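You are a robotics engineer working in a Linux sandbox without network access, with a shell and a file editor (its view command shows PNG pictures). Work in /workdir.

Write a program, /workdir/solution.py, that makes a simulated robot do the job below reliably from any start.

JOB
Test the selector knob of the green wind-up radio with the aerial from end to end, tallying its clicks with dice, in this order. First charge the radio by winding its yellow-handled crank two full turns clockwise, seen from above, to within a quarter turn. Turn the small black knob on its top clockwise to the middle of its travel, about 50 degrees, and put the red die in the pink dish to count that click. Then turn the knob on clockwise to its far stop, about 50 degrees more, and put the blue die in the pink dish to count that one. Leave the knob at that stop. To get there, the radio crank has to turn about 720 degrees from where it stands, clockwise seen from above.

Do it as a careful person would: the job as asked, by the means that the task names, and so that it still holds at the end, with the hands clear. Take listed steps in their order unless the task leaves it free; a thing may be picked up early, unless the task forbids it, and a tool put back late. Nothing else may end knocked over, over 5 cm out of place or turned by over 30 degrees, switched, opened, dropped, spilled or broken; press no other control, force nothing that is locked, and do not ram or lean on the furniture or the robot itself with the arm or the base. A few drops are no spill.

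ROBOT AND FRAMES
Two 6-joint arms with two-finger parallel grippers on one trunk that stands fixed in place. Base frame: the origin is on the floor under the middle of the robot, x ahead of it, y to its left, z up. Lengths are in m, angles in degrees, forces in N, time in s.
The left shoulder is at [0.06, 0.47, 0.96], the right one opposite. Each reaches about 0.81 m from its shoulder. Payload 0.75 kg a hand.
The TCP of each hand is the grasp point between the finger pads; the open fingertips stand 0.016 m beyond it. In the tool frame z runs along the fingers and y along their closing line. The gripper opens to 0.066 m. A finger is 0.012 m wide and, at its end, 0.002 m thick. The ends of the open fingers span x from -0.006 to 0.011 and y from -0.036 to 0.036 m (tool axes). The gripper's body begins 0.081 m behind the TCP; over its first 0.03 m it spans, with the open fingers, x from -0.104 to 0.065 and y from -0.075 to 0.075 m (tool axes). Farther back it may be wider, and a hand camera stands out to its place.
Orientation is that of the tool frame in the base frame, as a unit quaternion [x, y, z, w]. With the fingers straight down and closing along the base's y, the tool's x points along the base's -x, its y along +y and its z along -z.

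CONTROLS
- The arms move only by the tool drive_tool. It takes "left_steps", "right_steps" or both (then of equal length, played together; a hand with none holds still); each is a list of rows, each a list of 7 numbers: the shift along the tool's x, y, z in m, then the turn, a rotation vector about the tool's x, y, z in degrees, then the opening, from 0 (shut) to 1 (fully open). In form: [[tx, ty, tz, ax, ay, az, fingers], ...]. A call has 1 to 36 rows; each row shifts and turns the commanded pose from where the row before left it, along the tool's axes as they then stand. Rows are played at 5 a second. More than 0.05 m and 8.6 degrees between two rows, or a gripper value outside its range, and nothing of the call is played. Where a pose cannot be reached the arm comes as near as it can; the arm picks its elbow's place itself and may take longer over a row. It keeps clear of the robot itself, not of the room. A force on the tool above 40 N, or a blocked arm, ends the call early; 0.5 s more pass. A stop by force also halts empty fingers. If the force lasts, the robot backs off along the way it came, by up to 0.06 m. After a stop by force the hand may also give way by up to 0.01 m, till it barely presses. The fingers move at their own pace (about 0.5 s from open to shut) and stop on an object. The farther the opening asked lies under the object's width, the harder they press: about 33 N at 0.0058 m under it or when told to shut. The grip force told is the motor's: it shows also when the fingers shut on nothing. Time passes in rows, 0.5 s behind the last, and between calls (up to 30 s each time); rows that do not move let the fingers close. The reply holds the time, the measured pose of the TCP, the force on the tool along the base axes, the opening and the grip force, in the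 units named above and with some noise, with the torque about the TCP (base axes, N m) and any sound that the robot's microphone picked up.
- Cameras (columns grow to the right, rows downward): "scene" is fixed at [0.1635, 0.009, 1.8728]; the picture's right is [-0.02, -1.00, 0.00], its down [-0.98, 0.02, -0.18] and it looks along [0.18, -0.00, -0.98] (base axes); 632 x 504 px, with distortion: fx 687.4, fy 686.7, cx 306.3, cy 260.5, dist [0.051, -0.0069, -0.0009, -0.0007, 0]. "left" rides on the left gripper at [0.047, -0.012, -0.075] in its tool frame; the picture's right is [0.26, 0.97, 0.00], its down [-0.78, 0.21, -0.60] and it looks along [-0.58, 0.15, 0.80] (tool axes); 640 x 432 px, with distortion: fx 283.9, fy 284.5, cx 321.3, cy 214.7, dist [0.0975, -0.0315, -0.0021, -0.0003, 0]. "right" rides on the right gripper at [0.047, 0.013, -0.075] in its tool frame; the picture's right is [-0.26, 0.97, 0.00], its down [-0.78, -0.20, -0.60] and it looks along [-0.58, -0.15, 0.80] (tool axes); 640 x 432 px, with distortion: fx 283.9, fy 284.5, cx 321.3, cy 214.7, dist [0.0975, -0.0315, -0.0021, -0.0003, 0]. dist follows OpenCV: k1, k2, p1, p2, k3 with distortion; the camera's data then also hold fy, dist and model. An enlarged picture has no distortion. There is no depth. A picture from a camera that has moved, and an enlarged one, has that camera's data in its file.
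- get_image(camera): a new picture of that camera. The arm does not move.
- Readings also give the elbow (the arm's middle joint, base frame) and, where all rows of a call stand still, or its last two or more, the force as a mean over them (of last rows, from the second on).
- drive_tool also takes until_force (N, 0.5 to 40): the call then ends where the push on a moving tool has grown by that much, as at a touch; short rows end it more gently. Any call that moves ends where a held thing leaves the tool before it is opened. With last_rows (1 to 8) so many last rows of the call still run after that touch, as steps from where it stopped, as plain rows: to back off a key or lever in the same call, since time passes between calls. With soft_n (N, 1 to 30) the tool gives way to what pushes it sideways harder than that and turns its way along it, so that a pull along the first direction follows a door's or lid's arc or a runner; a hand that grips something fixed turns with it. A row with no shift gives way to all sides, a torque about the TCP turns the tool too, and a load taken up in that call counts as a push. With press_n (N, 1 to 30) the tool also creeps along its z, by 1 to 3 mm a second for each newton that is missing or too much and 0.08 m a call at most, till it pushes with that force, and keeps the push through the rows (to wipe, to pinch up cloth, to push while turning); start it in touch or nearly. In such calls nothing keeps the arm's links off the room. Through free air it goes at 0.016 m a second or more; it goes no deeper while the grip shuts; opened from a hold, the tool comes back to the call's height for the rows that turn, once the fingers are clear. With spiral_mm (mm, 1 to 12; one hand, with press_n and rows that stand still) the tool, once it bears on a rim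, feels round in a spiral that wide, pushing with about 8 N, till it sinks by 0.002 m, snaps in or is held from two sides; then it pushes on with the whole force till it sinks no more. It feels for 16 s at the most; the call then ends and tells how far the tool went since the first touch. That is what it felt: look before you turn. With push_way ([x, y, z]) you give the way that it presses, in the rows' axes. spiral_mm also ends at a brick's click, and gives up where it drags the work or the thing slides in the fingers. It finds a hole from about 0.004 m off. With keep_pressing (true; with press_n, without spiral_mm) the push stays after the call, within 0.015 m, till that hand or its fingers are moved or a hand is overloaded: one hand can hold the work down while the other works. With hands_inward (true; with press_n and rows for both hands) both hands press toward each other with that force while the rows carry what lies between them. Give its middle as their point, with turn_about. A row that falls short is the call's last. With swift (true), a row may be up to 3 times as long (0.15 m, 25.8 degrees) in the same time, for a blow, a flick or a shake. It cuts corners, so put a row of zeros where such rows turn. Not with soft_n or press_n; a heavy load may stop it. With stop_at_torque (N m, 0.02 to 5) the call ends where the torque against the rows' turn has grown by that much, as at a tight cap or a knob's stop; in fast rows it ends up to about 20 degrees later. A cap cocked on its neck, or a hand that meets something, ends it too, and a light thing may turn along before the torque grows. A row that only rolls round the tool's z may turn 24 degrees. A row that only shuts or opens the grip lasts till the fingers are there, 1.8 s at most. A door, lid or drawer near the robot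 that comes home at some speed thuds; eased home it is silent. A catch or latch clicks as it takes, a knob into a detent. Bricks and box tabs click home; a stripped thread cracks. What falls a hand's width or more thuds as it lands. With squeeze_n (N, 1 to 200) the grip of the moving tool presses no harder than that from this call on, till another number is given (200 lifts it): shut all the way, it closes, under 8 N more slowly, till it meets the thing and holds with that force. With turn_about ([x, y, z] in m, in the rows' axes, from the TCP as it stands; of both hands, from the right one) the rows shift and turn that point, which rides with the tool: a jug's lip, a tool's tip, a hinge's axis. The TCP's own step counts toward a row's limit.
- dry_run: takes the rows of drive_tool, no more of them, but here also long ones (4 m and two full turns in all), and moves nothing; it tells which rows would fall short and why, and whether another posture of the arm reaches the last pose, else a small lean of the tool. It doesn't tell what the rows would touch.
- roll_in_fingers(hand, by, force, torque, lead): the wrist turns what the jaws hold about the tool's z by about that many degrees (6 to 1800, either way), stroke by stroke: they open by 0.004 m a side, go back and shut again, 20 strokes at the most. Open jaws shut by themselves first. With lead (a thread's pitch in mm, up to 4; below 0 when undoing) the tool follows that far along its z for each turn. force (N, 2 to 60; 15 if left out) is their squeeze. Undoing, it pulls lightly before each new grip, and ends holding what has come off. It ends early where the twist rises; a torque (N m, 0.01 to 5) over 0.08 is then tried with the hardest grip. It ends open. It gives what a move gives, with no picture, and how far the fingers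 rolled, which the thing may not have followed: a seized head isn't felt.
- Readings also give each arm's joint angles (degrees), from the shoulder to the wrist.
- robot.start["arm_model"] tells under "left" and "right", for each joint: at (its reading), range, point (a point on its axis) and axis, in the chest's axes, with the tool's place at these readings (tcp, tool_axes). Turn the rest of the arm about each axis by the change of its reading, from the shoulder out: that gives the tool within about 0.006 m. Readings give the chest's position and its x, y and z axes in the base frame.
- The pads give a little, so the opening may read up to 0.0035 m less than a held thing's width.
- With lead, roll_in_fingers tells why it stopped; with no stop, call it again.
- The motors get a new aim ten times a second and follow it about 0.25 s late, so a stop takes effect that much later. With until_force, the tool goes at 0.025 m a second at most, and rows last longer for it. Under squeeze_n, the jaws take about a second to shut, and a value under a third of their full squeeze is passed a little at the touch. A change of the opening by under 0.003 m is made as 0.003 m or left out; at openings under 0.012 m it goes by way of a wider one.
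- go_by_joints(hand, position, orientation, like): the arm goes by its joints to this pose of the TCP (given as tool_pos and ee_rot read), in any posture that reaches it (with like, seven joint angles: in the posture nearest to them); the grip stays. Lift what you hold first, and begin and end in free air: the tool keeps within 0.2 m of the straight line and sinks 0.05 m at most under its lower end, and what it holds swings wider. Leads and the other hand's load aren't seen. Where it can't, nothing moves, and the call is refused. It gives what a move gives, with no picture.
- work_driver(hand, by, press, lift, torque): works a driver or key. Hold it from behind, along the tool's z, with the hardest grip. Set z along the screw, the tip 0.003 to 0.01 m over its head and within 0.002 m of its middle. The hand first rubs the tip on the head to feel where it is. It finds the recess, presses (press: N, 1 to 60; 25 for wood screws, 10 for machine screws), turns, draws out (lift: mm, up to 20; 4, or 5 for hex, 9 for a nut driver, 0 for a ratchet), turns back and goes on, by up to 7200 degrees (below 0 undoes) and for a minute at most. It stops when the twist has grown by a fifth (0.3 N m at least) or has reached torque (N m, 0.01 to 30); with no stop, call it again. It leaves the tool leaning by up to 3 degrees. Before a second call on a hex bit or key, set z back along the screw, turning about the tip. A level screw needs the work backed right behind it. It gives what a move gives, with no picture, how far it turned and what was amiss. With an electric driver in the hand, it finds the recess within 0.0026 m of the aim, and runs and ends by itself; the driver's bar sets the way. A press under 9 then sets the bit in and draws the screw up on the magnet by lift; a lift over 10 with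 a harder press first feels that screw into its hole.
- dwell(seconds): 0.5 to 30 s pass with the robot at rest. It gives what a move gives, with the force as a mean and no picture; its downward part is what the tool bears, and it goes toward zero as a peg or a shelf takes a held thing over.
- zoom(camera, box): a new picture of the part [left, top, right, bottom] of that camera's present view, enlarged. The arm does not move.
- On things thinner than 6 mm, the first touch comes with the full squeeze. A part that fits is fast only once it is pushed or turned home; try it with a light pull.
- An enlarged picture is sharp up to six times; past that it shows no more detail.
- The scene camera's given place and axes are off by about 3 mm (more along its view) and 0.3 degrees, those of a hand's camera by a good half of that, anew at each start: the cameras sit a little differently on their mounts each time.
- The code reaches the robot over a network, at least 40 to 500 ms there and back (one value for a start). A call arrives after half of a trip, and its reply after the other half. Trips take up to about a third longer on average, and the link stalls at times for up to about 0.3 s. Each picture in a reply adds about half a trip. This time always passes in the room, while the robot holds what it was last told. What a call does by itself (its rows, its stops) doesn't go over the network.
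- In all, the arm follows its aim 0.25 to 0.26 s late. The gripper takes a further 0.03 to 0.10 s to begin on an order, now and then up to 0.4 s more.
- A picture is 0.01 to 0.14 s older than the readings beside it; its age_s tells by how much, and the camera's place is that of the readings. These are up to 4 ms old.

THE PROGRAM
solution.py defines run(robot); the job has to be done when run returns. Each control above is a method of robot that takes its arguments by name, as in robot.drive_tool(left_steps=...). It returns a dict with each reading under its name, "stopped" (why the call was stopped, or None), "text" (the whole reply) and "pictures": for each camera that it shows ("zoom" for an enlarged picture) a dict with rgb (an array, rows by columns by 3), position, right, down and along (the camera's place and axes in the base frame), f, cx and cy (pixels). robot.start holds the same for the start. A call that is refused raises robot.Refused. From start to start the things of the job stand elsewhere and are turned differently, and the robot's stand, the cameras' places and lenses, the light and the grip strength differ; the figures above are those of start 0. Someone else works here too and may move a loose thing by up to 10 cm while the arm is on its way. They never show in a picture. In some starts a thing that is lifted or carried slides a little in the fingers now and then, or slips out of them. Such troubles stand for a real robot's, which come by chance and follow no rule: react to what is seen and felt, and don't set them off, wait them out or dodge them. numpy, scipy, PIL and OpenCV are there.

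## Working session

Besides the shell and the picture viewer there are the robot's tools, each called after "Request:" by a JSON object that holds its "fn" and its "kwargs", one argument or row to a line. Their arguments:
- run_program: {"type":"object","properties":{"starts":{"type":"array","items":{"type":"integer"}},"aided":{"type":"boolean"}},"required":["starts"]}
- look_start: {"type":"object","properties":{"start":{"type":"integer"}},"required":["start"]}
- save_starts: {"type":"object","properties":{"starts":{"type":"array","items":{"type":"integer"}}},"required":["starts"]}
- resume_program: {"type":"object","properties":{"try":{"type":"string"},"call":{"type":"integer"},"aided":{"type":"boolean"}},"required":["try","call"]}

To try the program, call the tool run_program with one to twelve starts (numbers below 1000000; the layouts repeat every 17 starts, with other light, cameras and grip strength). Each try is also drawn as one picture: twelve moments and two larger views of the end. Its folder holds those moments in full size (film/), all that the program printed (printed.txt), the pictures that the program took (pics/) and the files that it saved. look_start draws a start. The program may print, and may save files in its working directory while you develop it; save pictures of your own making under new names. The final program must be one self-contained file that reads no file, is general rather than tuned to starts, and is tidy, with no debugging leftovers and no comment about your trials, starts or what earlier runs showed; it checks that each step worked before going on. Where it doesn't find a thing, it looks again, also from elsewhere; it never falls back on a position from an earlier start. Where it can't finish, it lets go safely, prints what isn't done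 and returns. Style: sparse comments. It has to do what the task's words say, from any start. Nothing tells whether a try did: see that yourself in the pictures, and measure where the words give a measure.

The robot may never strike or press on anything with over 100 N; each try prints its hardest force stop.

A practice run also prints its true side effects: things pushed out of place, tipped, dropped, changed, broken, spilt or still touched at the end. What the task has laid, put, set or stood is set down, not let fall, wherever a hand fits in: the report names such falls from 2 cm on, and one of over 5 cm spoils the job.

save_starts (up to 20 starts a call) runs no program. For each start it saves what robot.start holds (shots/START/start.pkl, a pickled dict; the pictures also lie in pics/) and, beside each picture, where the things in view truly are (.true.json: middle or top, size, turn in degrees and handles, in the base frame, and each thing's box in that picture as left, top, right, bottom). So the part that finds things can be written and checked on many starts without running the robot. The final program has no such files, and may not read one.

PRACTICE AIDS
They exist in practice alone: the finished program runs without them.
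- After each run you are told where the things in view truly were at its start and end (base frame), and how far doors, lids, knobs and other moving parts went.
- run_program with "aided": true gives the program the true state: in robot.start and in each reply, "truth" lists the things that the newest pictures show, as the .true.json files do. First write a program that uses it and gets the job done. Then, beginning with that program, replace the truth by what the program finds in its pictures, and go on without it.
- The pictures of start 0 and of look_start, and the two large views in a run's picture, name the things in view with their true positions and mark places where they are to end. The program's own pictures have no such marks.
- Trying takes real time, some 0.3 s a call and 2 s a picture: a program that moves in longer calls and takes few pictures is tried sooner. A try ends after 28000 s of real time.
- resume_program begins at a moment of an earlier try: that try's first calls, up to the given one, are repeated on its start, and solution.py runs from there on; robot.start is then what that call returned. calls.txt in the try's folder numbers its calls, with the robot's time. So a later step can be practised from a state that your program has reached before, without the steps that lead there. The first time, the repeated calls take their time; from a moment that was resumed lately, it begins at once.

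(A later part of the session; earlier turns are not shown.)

```bash
cd /workdir && sed -n 1,520p solution.py
```

```text
"""Wind the radio, turn its knob through both clicks and count each click with a die in the dish."""
import itertools
from collections import namedtuple
from contextlib import suppress

import cv2
import numpy as np
from scipy.ndimage import gaussian_filter1d
from scipy.spatial.transform import Rotation

UP = np.array([0.0, 0.0, 1.0])

# Sizes in m. Places on the radio are in its own frame: x to the back, y to the knob's end, z from the table.
TABLE = 0.75
BODY = np.array([0.110, 0.170, 0.070])
PIVOT = np.array([0.0, -0.030, 0.070])
CRANK = 0.035
BAR_LENGTH, BAR_WIDTH, BAR_HEIGHT = 0.051, 0.010, 0.085
HANDLE_RADIUS, HANDLE_FOOT, HANDLE_TOP = 0.008, 0.088, 0.114
KNOB = np.array([-0.012, 0.052, 0.070])
DISC_RADIUS, DISC_TOP = 0.011, 0.0045
BLADE = np.array([0.022, 0.008, 0.020])
AERIAL = np.array([0.045, 0.075, 0.200])
KNOB_OFF, CLICK = 50.0, 50.0
DIE, DICE = 0.018, ("red", "blue")
DISH = np.array([0.100, 0.100, 0.030])
DISH_FLOOR = 0.004
FINGERTIP, MAX_OPENING = 0.016, 0.066


class Failure(Exception):
    """A step that cannot be finished."""


def turn(vector):
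    """Rotation matrix of a rotation vector in degrees."""
    return cv2.Rodrigues(np.radians(np.asarray(vector, float)))[0]


def turn_of(matrix):
    return Rotation.from_matrix(matrix).as_rotvec(degrees=True)


def yaw(degrees):
    return turn([0, 0, degrees])


def heading(vector):
    return float(np.degrees(np.arctan2(vector[1], vector[0])))


def apart(a, b):
    return np.linalg.norm((a - b)[:2])


def wrap(degrees, period=360.0):
    return (degrees + period / 2) % period - period / 2


def tool_axes(azimuth, pitch, lean=0.0):
    """Fingers down, closing across the azimuth, their tips pitched along it and leant to its left."""
    return yaw(azimuth) @ turn([lean, 0, 0]) @ turn([0, -pitch, 0]) @ np.diag([-1.0, 1.0, -1.0])


# ---------------------------------------------------------------- shapes

Part = namedtuple("Part", "points colour hidden_by samples")


def rounded_box(size, radius):
    steps = np.radians([0, 30, 60, 90])
    octant = np.unique(np.round([[np.cos(a) * np.cos(b), np.sin(a) * np.cos(b), np.sin(b)]
                                 for a in steps for b in steps], 9), axis=0)
    half = np.asarray(size) / 2
    corner = half - radius + radius * octant
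    return np.vstack([corner * signs for signs in itertools.product((-1, 1), repeat=3)]) + UP * half[2]


def prism(width, radius, foot, top):
    """An upright square with rounded corners; a cylinder if the radius is half the width."""
    a = np.radians(np.arange(6, 360, 12))
    ring = np.c_[np.cos(a), np.sin(a)]
    ring = radius * ring + np.sign(ring) * (width / 2 - radius)
    return np.vstack([np.c_[ring, np.full(a.size, z)] for z in (foot, top)])


def lattice(*axes):
    return np.array(list(itertools.product(*axes)), float)


BODY_SHAPE = rounded_box(BODY - 0.003 * UP, 0.012) + 0.003 * UP
HANDLE_SHAPE = prism(2 * HANDLE_RADIUS, HANDLE_RADIUS, HANDLE_FOOT, HANDLE_TOP)
DISC_SHAPE = prism(2 * DISC_RADIUS, DISC_RADIUS, 0.0, DISC_TOP)
BLADE_SHAPE = rounded_box(BLADE, 0.0025)
POINTER_SHAPE = lattice((0.0025, 0.011), (-0.001, 0.001), (BLADE[2], BLADE[2] + 0.0003))
DIE_SHAPE = rounded_box([DIE] * 3, 0.002)
DISH_SHAPE = np.vstack([prism(DISH[0] - 0.002, 0.006, 0.0, 0.002), prism(DISH[0], 0.008, 0.027, 0.029)])


def foot_of(thing):
    return np.array([thing["x"], thing["y"], thing["z"]])


def on(thing, points):
    """Points of a thing's own frame in the base frame."""
    return np.asarray(points) @ yaw(thing["yaw"]).T + foot_of(thing)


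def thing_at(foot, **more):
    return dict(zip("xyz", map(float, foot)), **more)


def and_beside(thing, distance):
    """The thing, and copies of it that far off to its four sides."""
    return [thing] + [dict(thing, **{axis: thing[axis] + step}) for axis in "xy" for step in (-distance, distance)]


def crank_end(angle):
    """The handle's axis, at table level in the radio's frame."""
    return (PIVOT + yaw(angle)[:, 0] * CRANK) * [1, 1, 0]


def radio_parts(radio):
    knob = yaw(radio["knob"]).T
    return {"body": Part(on(radio, BODY_SHAPE), "green", ["handle", "blade"], 100),
            "handle": Part(on(radio, HANDLE_SHAPE + crank_end(radio["crank"])), "yellow", [], 40),
            "disc": Part(on(radio, DISC_SHAPE + KNOB), "black", ["blade", "handle"], 30),
            "blade": Part(on(radio, BLADE_SHAPE @ knob + KNOB), "black", ["disc", "pointer", "handle"], 40),
            "pointer": Part(on(radio, POINTER_SHAPE @ knob + KNOB), "white", ["handle"], 14)}


def die_parts(die):
    return {"die": Part(on(die, DIE_SHAPE), die["colour"], [], 60)}


def die_top_parts(die):
    """Glare can wash out all of a die but its top."""
    return {"die": Part(on(die, DIE_SHAPE[DIE_SHAPE[:, 2] > DIE / 2]), die["colour"], [], 60)}


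def dish_parts(dish):
    return {"dish": Part(on(dish, DISH_SHAPE * [dish["size"], dish["size"], 1]), "pink", [], 100)}


def finger_section(z, opening, side):
    """Corners of a finger's cross-section, in the tool frame."""
    back = FINGERTIP - z
    across = np.array([0.094 * back, 0.002 + 0.45 * back])
    return lattice((-0.0025 - 0.355 * back, 0.0074 + 0.195 * back), side * (opening / 2 + across), (z,))


# ---------------------------------------------------------------- pictures

HUES = {"green": (120, 38, 0.2), "yellow": (50, 14, 0.5), "red": (5, 12, 0.38), "blue": (220, 24, 0.23),
        "pink": (337, 19, 0.35)}
MIXES = {"green": (-0.5, 1, -0.5), "yellow": (1, 0, -1), "red": (1, -0.3, -0.7), "blue": (-1, 0, 1),
         "pink": (0.67, -1, 0.33), "black": (0, -1, 0), "white": (0.5, 0, 0.5)}


def white_balance(rgb):
    """Gains that give the picture's pale parts, mostly the table, one standard tint."""
    pixels = rgb[::4, ::4].reshape(-1, 3)
    top = pixels.max(1)
    pale = pixels[(top > 100) & (top < 250) & (pixels.min(1) > 0.7 * top)]
    if len(pale) < 500:
        return np.ones(3, np.float32)
    gains = np.float32([1, 0.97, 0.92]) / np.median(pale, axis=0)
    return gains / gains[1]


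class View:
    """A picture without distortion or colour cast, with its camera."""

    def __init__(self, picture, gains=None):
        self.position = np.array(picture["position"], float)
        self.axes = np.array([picture[k] for k in ("right", "down", "along")], float)
        self.focal = np.array([picture["f"], picture.get("fy", picture["f"])], float)
        self.centre = np.array([picture["cx"], picture["cy"]], float)
        rgb = np.ascontiguousarray(picture["rgb"])
        if "dist" in picture:
            matrix = np.vstack([np.c_[np.diag(self.focal), self.centre], [0, 0, 1]])
            rgb = cv2.undistort(rgb, matrix, np.array(picture["dist"], float))
        self.valid = cv2.erode((rgb.max(2) > 0).astype(np.uint8), np.ones((5, 5), np.uint8),
                               borderValue=0) > 0
        rgb = cv2.GaussianBlur(rgb.astype(np.float32), (0, 0), 0.7)
        self.gains = white_balance(rgb) if gains is None else gains
        self.rgb = rgb * self.gains
        self.size = np.array(rgb.shape[1::-1])
        self.screens = []
        self.layers = {}

    def depth(self, points):
        return (points - self.position) @ self.axes[2]

    def project(self, points):
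        local = (points - self.position) @ self.axes.T
        return local[..., :2] / np.maximum(local[..., 2:], 0.005) * self.focal + self.centre

    def on_level(self, pixel, z):
        ray = np.append((np.asarray(pixel) - self.centre) / self.focal, 1.0) @ self.axes
        return self.position + ray * (z - self.position[2]) / min(ray[2], -1e-3)

    def sample(self, image, pixels):
        """Values under these pixels, and which of them lie in the picture."""
        inside = ((pixels >= 0) & (pixels <= self.size - 1)).all(-1)
        u, v = np.moveaxis(np.rint(np.clip(pixels, 0, self.size - 1)).astype(int), -1, 0)
        return image[v, u], inside & self.valid[v, u]

    def strength(self, colour):
        """A picture that is bright on things of that colour and linear across their edges."""
        if colour not in self.layers:
            self.layers[colour] = self.rgb @ np.array(MIXES[colour], np.float32)
        return self.layers[colour]

    def mask(self, colour):
        hue, saturation, value = cv2.split(cv2.cvtColor(self.rgb / 255, cv2.COLOR_RGB2HSV))
        middle, width, least = HUES[colour]
        return (np.abs(wrap(hue - middle)) < width) & (saturation > least) & (value > 0.1) & self.valid


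def outline(pixels):
    """Vertex numbers, edge vectors and outward normals of the convex hull."""
    order = cv2.convexHull(pixels.astype(np.float32), returnPoints=False)[:, 0]
    edges = pixels[np.roll(order, -1)] - pixels[order]
    normals = np.c_[edges[:, 1], -edges[:, 0]] / (np.linalg.norm(edges, axis=1)[:, None] + 1e-9)
    return order, edges, normals


def covered(pixels, hull_pixels, margin):
    order, _, normals = outline(hull_pixels)
    return (pixels @ normals.T - (hull_pixels[order] * normals).sum(1)).max(1) < margin


def find_edges(view, parts, pixels, name, reach):
    """Look across a part's predicted outline for its true edge."""
    points, colour, hidden_by, count = parts[name]
    order, edges, normals = outline(pixels[name])
    ends = np.cumsum(np.linalg.norm(edges, axis=1))
    along = (np.arange(count) + 0.5) * ends[-1] / count
    k = np.searchsorted(ends, along)
    share = 1 - (ends[k] - along) / np.diff(ends, prepend=0)[k]
    weights = np.zeros((count, len(points)))
    weights[np.arange(count), order[k]] = 1 - share
    weights[np.arange(count), np.roll(order, -1)[k]] = share
    spots, normals = weights @ pixels[name], normals[k]
    scale = view.focal[0] / max(view.depth(points.mean(0)), 0.03)
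    span = int(np.clip(reach * scale, 3, 90)) + 2
    keep = view.sample(view.valid, spots + 3 * normals)[1] & view.sample(view.valid, spots - 3 * normals)[1]
    for other in hidden_by:
        keep &= ~covered(spots, pixels[other], 0.0003 * scale)
    for screen in view.screens:
        keep &= ~covered(spots, screen, 0.002 * scale)
    steps = np.arange(-span, span + 1)
    grid = spots[:, None] + steps[:, None] * normals[:, None]
    image = view.strength(colour)
    tangents = np.c_[-normals[:, 1], normals[:, 0]][:, None]
    profile = np.mean([cv2.remap(image, (grid + s * tangents).astype(np.float32), None, cv2.INTER_LINEAR,
                                 borderMode=cv2.BORDER_REPLICATE) for s in (-1.5, 0, 1.5)], axis=0)
    drop = -gaussian_filter1d(profile, 1.0, axis=1, order=1) * view.sample(view.valid, grid)[1]
    score = (drop * np.exp(-0.5 * (steps / span) ** 2))[:, 2:-2]
    best = score.argmax(1) + 2
    before, peak, after = (drop[np.arange(count), best + s] for s in (-1, 0, 1))
    shift = np.clip((after - before) / (2 * np.maximum(2 * peak - before - after, 1e-6)), -0.5, 0.5)
    found = keep & (peak > 2.0) & (peak >= before) & (peak >= after)
    target = spots + (steps[best] + shift)[:, None] * normals
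    return weights[found], normals[found], target[found], scale, keep.sum()


def fit(view, build, guess, spread, reaches):
    """Fit a model's outlines to a picture.

    build(state) gives convex parts; the values named in spread are free, with that prior deviation.
    Returns the state and, for each part, the share of its visible outline that lies on an edge.
    """
    names = list(spread)

    def state_at(x):
        return {**guess, **{n: guess[n] + v * spread[n] for n, v in zip(names, x)}}

    def shown(x):
        parts = build(state_at(x))
        return parts, {name: view.project(part.points) for name, part in parts.items()}

    def misses(x):
        pixels = shown(x)[1]
        return {name: ((weights @ pixels[name] - target) * normals).sum(1) / scale
                for name, (weights, normals, target, scale, _) in edges.items()}

    def stacked(x):
        return np.concatenate(list(misses(x).values()))

    x = np.zeros(len(names))
    for reach in reaches:
        parts, pixels = shown(x)
        edges = {name: find_edges(view, parts, pixels, name, reach) for name in parts if parts[name].samples}
        grain = np.concatenate([np.full(len(e[0]), max(0.0003, 0.5 / e[3])) for e in edges.values()])
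        miss = stacked(x)
        slope = np.array([(stacked(x + 0.01 * e) - miss) / 0.01 for e in np.eye(len(x))]).T
        step = np.zeros(len(x))
        for soft in np.geomspace(reach, reach / 8, 6):
            weight = 1 / (1 + ((miss + slope @ step) / np.maximum(soft, grain)) ** 2) / (3 * grain) ** 2
            normal = slope.T @ (slope * weight[:, None]) + np.eye(len(x))
            step = np.linalg.solve(normal, -slope.T @ (weight * miss) - x)
        x = x + step
    support = {name: (np.abs(miss) < max(0.0008, 1.2 / edges[name][3])).sum()
               / max(edges[name][4], 0.3 * parts[name].samples) for name, miss in misses(x).items()}
    return state_at(x), support


# ---------------------------------------------------------------- finding things

def silhouette(view, points):
    pixels = view.project(points)
    return pixels[outline(pixels)[0]].astype(np.float32)


def region(view, points, factor):
    """A mask of the outline of these points, enlarged by that factor."""
    hull = silhouette(view, points)
    corners = np.rint(hull.mean(0) + (hull - hull.mean(0)) * factor).astype(np.int32)
    return (cv2.fillConvexPoly(np.zeros(view.valid.shape, np.uint8), corners, 1) > 0) & view.valid


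def blobs(view, colour, shape, height, level=TABLE):
    """Patches of a colour, each with the foot of a thing that would show there and its size relative to it."""
    scale = view.focal[0] / max(view.position[2] - TABLE, 0.1)
    gap = int(0.004 * scale) | 1
    mask = cv2.morphologyEx(view.mask(colour).astype(np.uint8), cv2.MORPH_CLOSE, np.ones((gap, gap), np.uint8))
    for contour in cv2.findContours(mask, cv2.RETR_LIST, cv2.CHAIN_APPROX_SIMPLE)[0]:
        moments = cv2.moments(cv2.convexHull(contour))
        if moments["m00"] < 12:
            continue
        middle = np.array([moments["m10"], moments["m01"]]) / moments["m00"]
        foot = view.on_level(middle, level + height) - height * UP
        if 0.15 < foot[0] < 0.8 and abs(foot[1]) < 0.6:
            yield foot, moments["m00"] / cv2.contourArea(silhouette(view, shape + foot))


def share(view, mask, pixels):
    """For each row of pixels, the share of those in the picture that lie on the mask."""
    values, seen = view.sample(mask, pixels)
    return (values & seen).sum(-1) / np.maximum(seen.sum(-1), 0.6 * seen.shape[-1])


def hull_ring(view, points, count=40):
    """Evenly spaced pixels round the outline of these points, from its middle."""
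    hull = silhouette(view, points)
    hull = np.vstack([hull, hull[:1]])
    ends = np.append(0, np.cumsum(np.linalg.norm(np.diff(hull, axis=0), axis=1)))
    ring = np.column_stack([np.interp(np.arange(count) * ends[-1] / count, ends, values) for values in hull.T])
    return ring - ring.mean(0), ring.mean(0)


def radio_guesses(view):
    """Poses of the radio round each yellow patch that could be its handle, the likeliest first."""
    green, cranks, guesses = view.mask("green"), np.arange(-180, 180, 12), []
    ends = np.array([crank_end(angle) for angle in cranks])
    round_knob = KNOB + [[0, 0, 0.006], [0.03, -0.02, 0], [0, -0.03, 0]]
    for foot, size in blobs(view, "yellow", HANDLE_SHAPE, (HANDLE_FOOT + HANDLE_TOP) / 2):
        for angle in range(-180, 180, 6) if 0.2 < size < 2.0 else ():
            feet = foot - ends @ yaw(angle).T
            ring, middle = hull_ring(view, on(thing_at(feet.mean(0), yaw=angle), BODY_SHAPE))
            middles = (middle + view.project(feet) - view.project(feet.mean(0)))[:, None]
            inside = share(view, green, middles + np.vstack([0.9 * ring, 0.6 * ring]))
            outside = share(view, green, middles + 1.15 * ring)
            spots = view.project(feet[:, None] + round_knob @ yaw(angle).T)
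            knob, *beside = view.sample(view.rgb[..., 1], spots)[0].T
            scores = inside - 0.7 * outside + 0.4 * np.clip(1 - knob / (np.mean(beside, axis=0) + 1), 0, 0.6)
            best = scores.argmax()
            guesses.append((scores[best], thing_at(feet[best], yaw=angle, crank=cranks[best], knob=KNOB_OFF)))
    kept = []
    for score, radio in sorted(guesses, key=lambda guess: -guess[0]):
        if score > 0.5 and all(abs(wrap(radio["yaw"] - other["yaw"])) > 25
                               or apart(foot_of(radio), foot_of(other)) > 0.05 for other in kept):
            kept.append(radio)
    return kept[:3]


def crank_angle(view, radio):
    angles = np.arange(-180, 180, 4)
    core = prism(HANDLE_RADIUS, HANDLE_RADIUS / 2, HANDLE_FOOT + 0.004, HANDLE_TOP - 0.002)
    pixels = view.project(np.array([on(radio, core + crank_end(a)) for a in angles]))
    scores = share(view, view.mask("yellow"), pixels)
    return heading(sum(s ** 3 * yaw(a)[:, 0] for a, s in zip(angles, scores))) if scores.max() > 0.4 else None


def knob_angle(view, radio):
    """The way of the white pointer on the black blade."""
    angles = np.arange(KNOB_OFF - 2 * CLICK - 20, KNOB_OFF + 21, 2)
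    line = lattice(np.linspace(0.004, 0.009, 6), (0,), (BLADE[2],))
    beside = lattice(np.linspace(-0.008, 0.008, 7), (-0.0026, 0.0026), (BLADE[2] - 0.0005,))

    def brightness(points):
        pixels = view.project(np.array([on(radio, points @ yaw(a).T + KNOB) for a in angles]))
        return view.sample(view.rgb[..., 1], pixels)[0].mean(1)

    return float(angles[(brightness(line) - 1.5 * brightness(beside)).argmax()])


def best_fit(view, build, guess, name, angles, spread, reaches, method=fit):
    """Fit from several starting angles and keep the best supported result."""
    results = [method(view, build, {**guess, name: a}, spread, reaches) for a in angles]
    return max(results, key=lambda result: sum(result[1].values()))


def first_good(results, score, enough):
    """The first result that scores enough, or else the best."""
    tried = []
    for result in results:
        tried.append(result)
        if score(result) > enough:
            break
    return max(tried, key=score, default=None)


def find_radio(eye):
    spread = dict(x=0.015, y=0.015, z=0.003, yaw=6, crank=10, knob=8)
    for guess in radio_guesses(eye.whole):
        view = eye.closeup(on(guess, 0.06 * UP), 0.14)
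        radio, support = best_fit(view, radio_parts, guess, "knob", KNOB_OFF - CLICK * np.arange(3), spread,
                                  (0.014, 0.01, 0.007, 0.005, 0.003, 0.002, 0.0015), eye.locate)
        if support["body"] > 0.42 and support["handle"] > 0.3 and support["disc"] + support["blade"] > 0.5:
            return radio
    return None


def find_dish(eye):
    spread = dict(x=0.01, y=0.01, z=eye.level_spread, yaw=20, size=0.02)
    patches = [p for p in blobs(eye.whole, "pink", DISH_SHAPE, DISH[2] / 2) if 0.4 < p[1] < 1.5]
    for foot, _ in sorted(patches, key=lambda p: abs(p[1] - 1))[:3]:
        view = eye.closeup(foot + DISH[2] / 2 * UP, 0.11)
        dish, support = best_fit(view, dish_parts, thing_at(foot, size=1.0), "yaw", range(0, 90, 15), spread,
                                 (0.02, 0.012, 0.006, 0.004, 0.003, 0.002))
        if support["dish"] > 0.4:
            return dish
    return None


def refit_dish(view, dish):
    """The dish at about this place, and how well it and the pink patch there cover each other."""
    for _ in range(2):
        dish, _ = fit(view, dish_parts, dish, dict(x=0.008, y=0.008, z=0.003, yaw=4),
                      (0.02, 0.014, 0.008, 0.004, 0.002))
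    points = dish_parts(dish)["dish"].points
    inside, pink = region(view, points, 1.0), view.mask("pink") & region(view, points, 1.6)
    table = view.rgb.min(2) > np.maximum(0.6 * view.rgb.max(2), 70)
    return dish, (pink & inside).sum() / max((pink | inside & table).sum(), 0.2 * inside.sum(), 1)


def looks_like_die(view, die):
    """A patch of the colour that bears pale numerals and ends at the outline."""
    points, mask = on(die, DIE_SHAPE), view.mask(die["colour"])
    inner, ring = region(view, points, 0.9), region(view, points, 1.6) & ~region(view, points, 1.2)
    return inner.any() and ring.any() and 0.35 < mask[inner].mean() < 0.97 and mask[ring].mean() < 0.15


def die_patches(view, colour, level=TABLE):
    """Feet of the patches that are about a die's size, the best match first."""
    patches = [p for p in blobs(view, colour, DIE_SHAPE, DIE / 2, level) if 0.2 < p[1] < 1.9]
    return [foot for foot, _ in sorted(patches, key=lambda p: abs(np.log(p[1] / 0.85)))]


def fit_die(eye, foot, colour):
    """The die at about this place and its support, which is 0 if none is there."""
    view = eye.closeup(foot + DIE / 2 * UP, 0.04)
    spread = dict(x=0.005, y=0.005, z=eye.level_spread, yaw=20)
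    die, support = max((best_fit(view, build, thing_at(foot, colour=colour), "yaw", (0, 30, 60), spread,
                                 (0.005, 0.003, 0.002, 0.0015)) for build in (die_parts, die_top_parts)),
                       key=lambda result: result[1]["die"])
    return die, support["die"] * (support["die"] > 0.55 and looks_like_die(view, die))


def find_die(eye, colour):
    fits = (fit_die(eye, foot, colour) for foot in die_patches(eye.whole, colour)[:7])
    die, support = first_good(fits, lambda result: result[1], 0.85) or (None, 0)
    return die if support else None


FINDERS = {"radio": find_radio, "dish": find_dish,
           "red": lambda eye: find_die(eye, "red"), "blue": lambda eye: find_die(eye, "blue")}


def find_clutter(view, known):
    """Points over those parts of the table where other coloured things show."""
    places = lattice(np.arange(0.2, 0.8, 0.012), np.arange(-0.45, 0.45, 0.012), (TABLE + 0.025,))
    pixels = view.project(places)
    colours, seen = view.sample(view.rgb, pixels)
    tints = colours / (colours.sum(1, keepdims=True) + 15)
    taken = seen & (np.linalg.norm(tints - np.median(tints[seen], axis=0), axis=1) > 0.1)
    for points in known:
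        taken &= ~covered(pixels, view.project(points), 6)
    return np.vstack([places[taken], places[taken] + 0.022 * UP])


class Eye:
    """A camera that gives views in the base frame."""

    level_spread = 0.002

    def __init__(self, robot, camera):
        self.robot, self.camera, self.whole = robot, camera, None

    def framed(self, picture, gains=None):
        return View(picture, gains)

    def locate(self, *arguments):
        return fit(*arguments)

    def picture(self):
        return self.robot.get_image(camera=self.camera)["pictures"][self.camera]

    def view(self):
        self.whole = self.framed(self.picture())
        return self.whole

    def closeup(self, point, radius):
        """An enlarged view round a point; the camera has not moved since the last view."""
        whole = self.whole
        half = np.clip(whole.focal[0] * radius / max(whole.depth(point), 0.03) / whole.size[0], 1 / 12, 0.49)
        half = half * whole.size
```

```bash
cd /workdir && sed -n 521,990p solution.py
```

```text
        middle = np.clip(whole.project(point), half, whole.size - half)
        box = [int(v) for v in (*(middle - half), *(middle + half))]
        return self.framed(self.robot.zoom(camera=self.camera, box=box)["pictures"]["zoom"], whole.gains)

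# ---------------------------------------------------------------- arms

# Degrees by which each joint's command has to lead it, moving down and up its range.
LEAD = np.array([[-0.2, -2.0, -0.8, -0.2, -0.25, -0.2], [0.2, -0.15, 0.15, 0.2, 0.25, 0.2]])
# N m for each further degree of lead.
STIFFNESS = np.array([2.5, 3.7, 3.7, 1.0, 1.0, 0.45])
# Degrees by which the joints' readings may be off.
OFFSET_SPREAD = np.array([2.0, 1.6, 2.0, 4.0, 4.0, 4.0])
CAMERA, SIGHT = np.array([0.047, 0.0, -0.075]), np.array([-0.28, 0.0, 0.96])
CRUISE = TABLE + 0.27
TUCK_RADIUS, TUCK_HEIGHT, PARK_AZIMUTH = 0.35, TABLE + 0.32, 42.0


def line(start, end, step=0.025):
    """Poses from after start up to end, a row apart."""
    shift, swing = end[0] - start[0], turn_of(end[1] @ start[1].T)
    count = int(max(np.linalg.norm(shift) / step, np.linalg.norm(swing) / 6)) + 1
    return [(start[0] + shift * t, turn(swing * t) @ start[1]) for t in np.arange(1, count + 1) / count]


def path(*poses, step=0.025):
    return [pose for start, end in zip(poses, poses[1:]) for pose in line(start, end, step)]


def backed(pose, distance):
    return pose[0] - distance * pose[1][:, 2], pose[1]


def raised(pose, height):
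    return pose[0] + height * UP, pose[1]


def at_cruise(pose):
    return backed(pose, max(CRUISE - pose[0][2], 0) / max(-pose[1][2, 2], 0.5))


class Arm(Eye):
    """An arm and its camera. Poses are the readings, corrected by joint offsets which that camera measures."""

    level_spread = 0.006

    def __init__(self, robot, side):
        super().__init__(robot, side)
        model, chest = robot.start["arm_model"][side], np.array(robot.start["chest position"])
        self.side = side
        self.live = [i for i, (low, high) in enumerate(model["range"]) if high > low]
        self.zero, self.joint_axes = np.array(model["at"])[self.live], np.array(model["axis"])[self.live]
        self.joint_points = np.array(model["point"])[self.live] + chest
        self.home = chest + model["tcp"], Rotation.from_matrix(np.array(model["tool_axes"]).T).as_matrix()
        self.shoulder, elbow, wrist = self.joint_points[[1, 2, 4]]
        self.span = np.linalg.norm(elbow - self.shoulder) + np.linalg.norm(wrist - elbow)
        self.hand_length = np.linalg.norm(self.home[0] - wrist)
        self.opening, self.held, self.mounts = 1.0, None, []
        self.forget_offsets()
        self.read(robot.start)
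        self.lose_aim()

    def forward(self, joints):
        """The tool's pose at these joint angles, and its Jacobian per radian."""
        axes, origin, spins, points = np.eye(3), np.zeros(3), [], []
        for axis, point, angle in zip(self.joint_axes, self.joint_points, joints - self.zero):
            spins.append(axes @ axis)
            points.append(axes @ point + origin)
            step = turn(axis * angle)
            origin, axes = origin + axes @ (point - step @ point), axes @ step
        position = axes @ self.home[0] + origin
        return position, axes @ self.home[1], np.hstack([np.cross(spins, position - points), spins]).T

    def solve(self, position, axes, joints):
        for _ in range(40):
            now, now_axes, jacobian = self.forward(joints)
            miss = np.append(position - now, cv2.Rodrigues(axes @ now_axes.T)[0])
            if np.abs(miss).max() < 3e-5:
                break
            step = np.linalg.solve(jacobian.T @ jacobian + 1e-5 * np.eye(6), jacobian.T @ miss)
            joints = joints + np.degrees(step) / max(1, np.abs(step).max() / 0.2)
        if np.abs(miss).max() > 0.003:
            raise Failure(f"a pose is out of the {self.side} arm's reach")
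        return joints

    def read(self, reply):
        self.reading = (np.array(reply[f"{self.side}_tool_pos"]),
                        Rotation.from_quat(reply[f"{self.side}_ee_rot"]).as_matrix())
        self.joints = self.solve(*self.reading, np.array(reply[f"{self.side}_joint angles"])[self.live])
        self.width, self.force = reply[f"{self.side}_gripper_width"], reply[f"{self.side}_contact_force"]

    def forget_offsets(self):
        self.offsets, self.calibrated = np.zeros(6), False

    def lose_aim(self):
        """The commanded pose is only roughly known until the arm is parked again."""
        self.lead, self.aim, self.aim_known = LEAD.copy(), self.joints + np.clip(0, *LEAD), False
        self.bias = np.zeros(6)

    @property
    def pose(self):
        return self.forward(self.joints + self.offsets)[:2]

    def azimuth_to(self, point):
        return heading(point - self.shoulder)

    def within_reach(self, pose, spare=0.006):
        """The pose, drawn in level towards the shoulder if the arm would be fully stretched."""
        way = backed(pose, self.hand_length)[0] - self.shoulder
        excess = np.hypot(*way[:2]) - np.sqrt(max((self.span - spare) ** 2 - way[2] ** 2, 0))
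        return pose[0] - max(excess, 0) * yaw(heading(way))[:, 0], pose[1]

    # Moving

    def play(self, rows, **options):
        for first in range(0, len(rows), 36):
            steps = [[*map(float, row), self.opening] for row in rows[first:first + 36]]
            reply = self.robot.drive_tool(**{f"{self.side}_steps": steps}, **options)
            self.read(reply)
            if reply["stopped"]:
                self.lose_aim()
                raise Failure(f"the {self.side} arm was {reply['stopped']}")

    def command(self, aims):
        rows, last = [], self.forward(self.aim)[:2]
        for aim in aims:
            for pose in line(last, self.forward(aim)[:2], 0.045):
                rows.append(np.append(last[1].T @ (pose[0] - last[0]), turn_of(last[1].T @ pose[1])))
                last = pose
        self.aim = aims[-1]
        self.play(rows + [np.zeros(6)])

    def lead_for(self, force, joints):
        return self.forward(joints)[2][:3].T @ force / STIFFNESS

    def follow(self, poses, forces=None):
        """Pass through these poses. Each joint's command leads it by its friction and by the force to exert."""
        joints = anchor = self.joints
        way, lead, aims = np.zeros(6), self.aim - self.joints - self.bias, []
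        for pose, force in zip(poses, itertools.repeat(np.zeros(3)) if forces is None else forces):
            joints = self.solve(*self.within_reach(pose), joints + self.offsets) - self.offsets
            moved = np.abs(joints - anchor) > 0.07
            way, anchor = np.where(moved, np.sign(joints - anchor), way), np.where(moved, joints, anchor)
            lead = np.select([way < 0, way > 0], self.lead, lead)
            if not aims:
                aims.append(0.3 * self.aim + 0.7 * (self.joints + lead + self.bias))
            self.bias = self.lead_for(force, joints)
            aims.append(joints + lead + self.bias)
        self.command(aims)
        if forces is None:
            measured = np.clip(self.aim - self.joints, self.lead - 0.8, self.lead + 0.8)
            self.lead = np.clip(np.where([way < 0, way > 0], measured, self.lead), LEAD - 1.3, LEAD + 1.3)

    def exert(self, force):
        """Change the push on what the hand touches, without moving."""
        lead = np.clip(self.aim - self.bias - self.joints, self.lead.min(0), self.lead.max(0))
        self.bias = self.lead_for(force, self.joints)
        self.command(np.linspace(self.aim, self.joints + lead + self.bias, 4)[1:])

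    def relax(self):
        self.exert(np.zeros(3))

    def move(self, *poses, step=0.025):
        self.follow(path(self.pose, *poses, step=step))

    def off(self, pose):
        position, axes = self.pose
        return max(np.linalg.norm(pose[0] - position), 0.0006 * np.linalg.norm(turn_of(pose[1] @ axes.T)))

    def settle(self, pose, tolerance=0.0012, tries=4):
        for _ in range(tries):
            if self.off(pose) < tolerance:
                break
            self.move(pose, step=0.008)
        if self.off(pose) > tolerance + 0.006:
            raise Failure(f"the {self.side} hand does not get to its place")

    def tucked(self, azimuth):
        position = (self.shoulder + TUCK_RADIUS * yaw(azimuth)[:, 0]) * [1, 1, 0] + TUCK_HEIGHT * UP
        return position, tool_axes(azimuth, 0)

    def swing(self, azimuth):
        """Poses that back out along the fingers, draw the arm in and turn it to that azimuth."""
        high = at_cruise(self.pose)
        now = self.azimuth_to(high[0])
        return [high] + [self.tucked(a) for a in np.linspace(now, azimuth, int(abs(azimuth - now) / 15) + 2)]

    def travel(self, pose):
        high = at_cruise(pose)
        way = self.swing(self.azimuth_to(high[0]))
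        self.move(*(way if len(way) > 4 else way[:1]), high)
        self.move(pose)

    def park(self):
        azimuth = PARK_AZIMUTH if self.side == "left" else -PARK_AZIMUTH
        position, axes = self.tucked(azimuth)
        if np.linalg.norm(position - self.pose[0]) > 0.06:
            self.move(*self.swing(azimuth))
        if not self.aim_known:
            like = np.zeros(7)
            like[self.live] = self.solve(position, axes, self.joints)
            self.read(self.robot.go_by_joints(hand=self.side, position=position.tolist(), like=like.tolist(),
                                              orientation=Rotation.from_matrix(axes).as_quat().tolist()))
            self.aim, self.aim_known = like[self.live], True
        self.lead = LEAD.copy()

    def open_on_the_way(self, width):
        self.opening, self.held = min(width / MAX_OPENING, 1.0), None

    def open(self, width):
        self.open_on_the_way(width)
        self.play([np.zeros(6)] * 2)

    def grip(self, force, least, most, what):
        self.opening = 0.0
        # A thing that settles between the pads may stop the call; the width tells whether it is held.
        for _ in range(2):
            with suppress(Failure):
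                self.play([np.zeros(6)] * 4, squeeze_n=force)
                break
        if not least < self.width < most:
            raise Failure(f"the fingers did not close on {what}")

    # Seeing

    def in_base(self, points):
        position, axes = self.pose
        return points @ axes.T + position

    @property
    def mount(self):
        return np.median(self.mounts, axis=0) if self.mounts else np.zeros(3)

    def framed(self, picture, gains=None):
        view = View(picture, gains)
        view.position = self.in_base((view.position - self.reading[0]) @ self.reading[1] + self.mount)
        view.axes = view.axes @ self.reading[1] @ self.pose[1].T
        screens = [np.vstack([finger_section(z, self.width, side) for z in (FINGERTIP, -0.045)]) for side in (-1, 1)]
        screens += [] if self.held is None else [self.held]
        view.screens = [view.project(self.in_base(points)) for points in screens]
        return view

    def view(self):
        picture = self.picture()
        if len(self.mounts) < 5 and self.opening > 0.35:
            self.check_mount(self.framed(picture))
        self.whole = self.framed(picture)
        return self.whole

    def look_at(self, point, azimuth, pitch, distance):
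        """View a point from that far, clear of the fingers."""
        axes = tool_axes(azimuth, pitch)
        self.open_on_the_way(MAX_OPENING)
        self.travel(self.within_reach((point - axes @ (CAMERA + distance * SIGHT), axes), 0.035))
        return self.view()

    def check_mount(self, view):
        """The fingertips in the picture tell how the camera sits on the hand."""
        mount = self.mount
        position, axes = self.pose

        def fingers(state):
            parts = {}
            for side in (-1, 1):
                tip, root = ((finger_section(z, self.width, side) + mount - foot_of(state)) @ axes.T + position
                             for z in (FINGERTIP, -0.014))
                parts[side] = Part(np.vstack([tip, root]), "black", [("root", side)], 70)
                parts["root", side] = Part(root, "black", [], 0)
            return parts

        view.screens = []
        state, support = fit(view, fingers, thing_at(mount), dict(x=0.002, y=0.002, z=0.002),
                             (0.005, 0.003, 0.002, 0.001))
        if min(support.values()) > 0.7:
            self.mounts.append(foot_of(state))

    def locate(self, *arguments):
        return self.align(*arguments, 2 if self.calibrated else 1)[:2]

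    def align(self, view, build, thing, spread, reaches, trust, nudge=(0, 0, 0, 0, 0, 0)):
        """Fit a thing and the joint offsets to a view. Returns the thing, its support and the offsets."""
        position, axes = self.pose

        def offsets(state):
            return self.offsets + [state[joint] for joint in range(6)]

        def seen(state):
            true_position, true_axes, _ = self.forward(self.joints + offsets(state))
            return {name: part._replace(points=(part.points - true_position) @ true_axes @ axes.T + position)
                    for name, part in build(state).items()}

        state, support = fit(view, seen, {**thing, **dict(enumerate(nudge))},
                             {**spread, **dict(enumerate(OFFSET_SPREAD / trust))}, reaches)
        return {key: state[key] for key in thing}, support, offsets(state)

# ---------------------------------------------------------------- planning

# The gripper's rail, wrist, outrigger and camera as boxes in the tool frame.
HAND_BOXES = np.array([[[-0.032, -0.076, -0.112], [0.032, 0.076, -0.080]],
                       [[-0.035, -0.030, -0.230], [0.035, 0.030, -0.080]],
                       [[-0.112, -0.028, -0.150], [0.000, 0.028, -0.090]],
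                       [[0.025, -0.030, -0.100], [0.066, 0.030, -0.068]]])
HAND_CORNERS = np.vstack([lattice(*box.T) for box in HAND_BOXES])
TRUNK_EDGE = lattice((0.125, 0.150, 0.175), np.arange(-0.5, 0.5, 0.015), (0.835,))
PAD = np.array([0.002, 0.0, FINGERTIP - 0.0035])
TOE = np.array([0.0074, 0.0, FINGERTIP])
HOLD_OPENING, RELEASE_OPENING = 0.056, 0.027
CRANK_OPENINGS, KNOB_OPENINGS = (0.036, MAX_OPENING), (0.028, 0.04)
OVER_CRANK, CARRY = 0.042, DISH[2] + 0.013

Obstacles = namedtuple("Obstacles", "known clutter")


def square_ring(width, length, z, step=0.006):
    xs, ys = (np.linspace(-size / 2, size / 2, int(size / step) + 2) for size in (width, length))
    return np.vstack([lattice(xs, ys[[0, -1]], (z,)), lattice(xs[[0, -1]], ys, (z,))])


def radio_points(radio, touching=None):
    """Points on the radio, without the part that is to be touched."""
    rings = ((0, 0.03), (0, 0.045), (0, 0.06), (0.016, BODY[2]), (0.045, BODY[2]), (0.075, BODY[2]))
    rings = rings[:2] if touching in ("top", "crank") else rings
    points = [square_ring(*BODY[:2] - inset, z, 0.008) for inset, z in rings]
    points.append(lattice(AERIAL[:1], AERIAL[1:2], np.arange(BODY[2], AERIAL[2] + 0.005, 0.005)))
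    if touching != "crank":
        points.append(HANDLE_SHAPE[::3] + crank_end(radio["crank"]))
    if touching != "knob":
        points.append(BLADE_SHAPE[::4] @ yaw(radio["knob"]).T + KNOB)
        points.append(DISC_SHAPE[30::2] + KNOB)
    points = np.vstack(points)
    if touching == "knob":
        points = points[(points[:, 2] > BODY[2]) | (np.linalg.norm((points - KNOB)[:, :2], axis=1) > 0.035)]
    return on(radio, points)


def dish_points(dish):
    return on(dish, np.vstack([square_ring(DISH[0] - inset, DISH[1] - inset, z)
                               for inset, z in ((0, DISH[2] / 2), (0, DISH[2]), (0.008, DISH[2]))]))


def die_points(die):
    return on(die, np.vstack([square_ring(DIE, DIE, z) for z in (DIE / 2, DIE)]))


def hand_points(pose, opening):
    boxes = [lattice(*(np.linspace(low, high, int((high - low) / 0.02) + 2) for low, high in box.T))
             for box in HAND_BOXES]
    fingers = [finger_section(z, opening, side) for z in np.linspace(-0.04, FINGERTIP, 8) for side in (-1, 1)]
    return np.vstack(boxes + fingers) @ pose[1].T + pose[0]


def clearance(pose, opening, points):
    """About how far the hand stays from these points."""
    local = (points - pose[0]) @ pose[1]
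    local = local[np.abs(local[:, 1]) < 0.11].T
    x, y, z = np.abs(local[0]), np.abs(local[1]) - opening / 2, local[2]
    back = np.clip(FINGERTIP - z, 0, 0.055)
    gaps = [np.max([0.93 * (x - 0.007 - 0.4 * back), 0.9 * (y - 0.002 - 0.45 * back), -y,
                    z - FINGERTIP, -0.085 - z], axis=0)]
    gaps += [np.maximum(low[:, None] - local, local - high[:, None]).max(0) for low, high in HAND_BOXES]
    return np.min(gaps, initial=0.034)


def wrist_bend(arm, pose):
    """The angle between forearm and fingers; the wrist swings wildly where it is small."""
    way = backed(pose, arm.hand_length)[0] - arm.shoulder
    droop = np.degrees(np.arccos(min(np.linalg.norm(way) / arm.span, 1)) - np.arctan2(way[2], np.hypot(*way[:2])))
    forearm = (yaw(heading(way)) @ turn([0, droop, 0]))[:, 0]
    return np.degrees(np.arccos(np.clip(forearm @ pose[1][:, 2], -1, 1)))


def strain(arm, poses, opening, obstacles, wanted=0.015):
    """A cost for poses that stretch the arm, wind its wrist or come near things; infinite if they can't be."""
    reach = max(np.linalg.norm(backed(pose, arm.hand_length)[0] - arm.shoulder) for pose in poses)
    roll = max(abs(wrap(heading(pose[1][:, 1]) - 90 - arm.azimuth_to(pose[0]))) for pose in poses)
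    if reach > arm.span - 0.012 or roll > 130:
        return np.inf
    gap = min((HAND_CORNERS @ axes[2]).min() + position[2] - TABLE - 0.008 for position, axes in poses)
    gap = min(gap, *(clearance(pose, opening, obstacles.known) for pose in poses))
    if gap < 0.001:
        return np.inf
    clutter = np.clip(1 - min(clearance(pose, opening, obstacles.clutter) for pose in poses) / 0.02, 0, 1.3)
    bend = min(wrist_bend(arm, pose) for pose in poses)
    return ((max(reach - arm.span + 0.06, 0) / 0.025) ** 2 + (roll / 90) ** 2 + (max(22 - bend, 0) / 10) ** 2
            + 10 * max(1 - gap / wanted, 0) ** 2 + 4 * clutter ** 2)


def ranked(plans):
    """The feasible ones of (cost, ...) tuples, the cheapest first."""
    return sorted((plan for plan in plans if np.isfinite(plan[0])), key=lambda plan: plan[0])


def cheapest(plans, what):
    plans = ranked(plans)
    if not plans:
        raise Failure(f"there is no clear way to {what}")
    return plans[0][1:]


def least_cost(plans):
    return min((plan[0] for plan in plans), default=np.inf)


def holding(point, axes):
    """The pose that has this point between the fingertips."""
    return point - axes @ PAD, axes


def way_in(pose):
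    return [backed(pose, distance) for distance in (0, 0.015, 0.035, 0.06, 0.09, 0.13, 0.18)]


def pressing(radio, spot, azimuth, pitch):
    axes = tool_axes(radio["yaw"] + azimuth, pitch)
    return on(radio, spot) - axes @ TOE, axes


def hold_plans(arm, radio, obstacles):
    """Ways to press both fingertips on the flat of the radio's top, astride the knob."""
    for x, y, pitch, swing in itertools.product((-0.016, -0.01), (0.044, 0.052, 0.058), (43, 50, 57, 64),
                                                (-25, -15, -5, 5)):
        spot = np.array([x, y, BODY[2]])
        azimuth = arm.azimuth_to(on(radio, spot)) + swing - radio["yaw"]
        tips = spot + np.outer((-0.5, 0.5), yaw(azimuth)[:, 1]) * HOLD_OPENING
        margin = (BODY[:2] / 2 - np.abs(tips[:, :2])).min()
        if margin > 0.011:
            pose = pressing(radio, spot, azimuth, pitch)
            cost = strain(arm, [pose] + way_in(raised(pose, 0.012)), HOLD_OPENING, obstacles)
            cost += 3 * max(1 - (margin - 0.011) / 0.008, 0) ** 2 + (swing / 40) ** 2 + 30 * y + 8 * (pitch > 60)
            yield cost, spot, azimuth, pitch


def at_crank(radio, angle, side, pitch, lean):
    """The pose on the middle of the crank's bar: across it for sides 0 and 2, on its ends for 1 and 3."""
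    axes = tool_axes(radio["yaw"] + angle + 90 * side, pitch, lean)
    middle = (crank_end(angle) + PIVOT * [1, 1, 0]) / 2 + BAR_HEIGHT * UP
    return holding(on(radio, middle) + 0.0035 * axes[:, 2], axes)


def stroke_plans(arm, radio, obstacles, coming_from=None):
    """Ways to turn the hand with the crank about its axis, the longer the better."""
    facing = arm.azimuth_to(on(radio, PIVOT))
    grips = [(side, 0) for side in range(4)] + [(0, -9), (2, -9)]
    for (side, lean), pitch, end in itertools.product(grips, (22, 29, 36), range(-50, 1, 10)):
        sweep = (radio["yaw"] + radio["crank"] + 90 * side - facing - end) % 360
        if 15 < sweep < 125:
            poses = [at_crank(radio, radio["crank"] - a, side, pitch, lean) for a in np.linspace(0, sweep, 5)]
            high = [raised(pose, OVER_CRANK) for pose in (poses[0], poses[-1])]
            high += line(coming_from, high[0])[2::3] if coming_from else []
            cost = strain(arm, poses + high, CRANK_OPENINGS[side % 2], obstacles)
            cost += ((pitch - 20) / 20) ** 2 + (lean / 9) ** 2 + ((end + 35) / 30) ** 2
            yield cost + 30 / sweep, sweep, side, pitch, lean


def at_knob(radio, angle, side, pitch, lean):
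    """The pose across the knob's blade for side 0, on its ends for 1 and -1."""
    height = 0.012 + 0.004 * np.sin(np.radians(pitch))
    return holding(on(radio, KNOB + height * UP), tool_axes(radio["yaw"] + angle + 90 * side, pitch, lean))


def knob_plans(arm, radio, end, obstacles):
    for side, pitch, lean in itertools.product((0, 1, -1), range(10, 51, 8), (-8, -4, 0, 4, 8)):
        poses = [at_knob(radio, angle, side, pitch, lean) for angle in np.linspace(radio["knob"], end, 5)]
        poses += way_in(poses[0])[2:] + way_in(poses[-1])[2:]
        cost = strain(arm, poses, KNOB_OPENINGS[side % 2], obstacles)
        yield cost + (lean / 8) ** 2 + ((pitch - 15) / 25) ** 2 + abs(side), arm, side, pitch, lean


def at_die(die, azimuth, pitch):
    """The pose on the pair of faces that lies nearest to that azimuth."""
    return holding(on(die, DIE / 2 * UP), tool_axes(azimuth + wrap(die["yaw"] - azimuth, 90), pitch))
```

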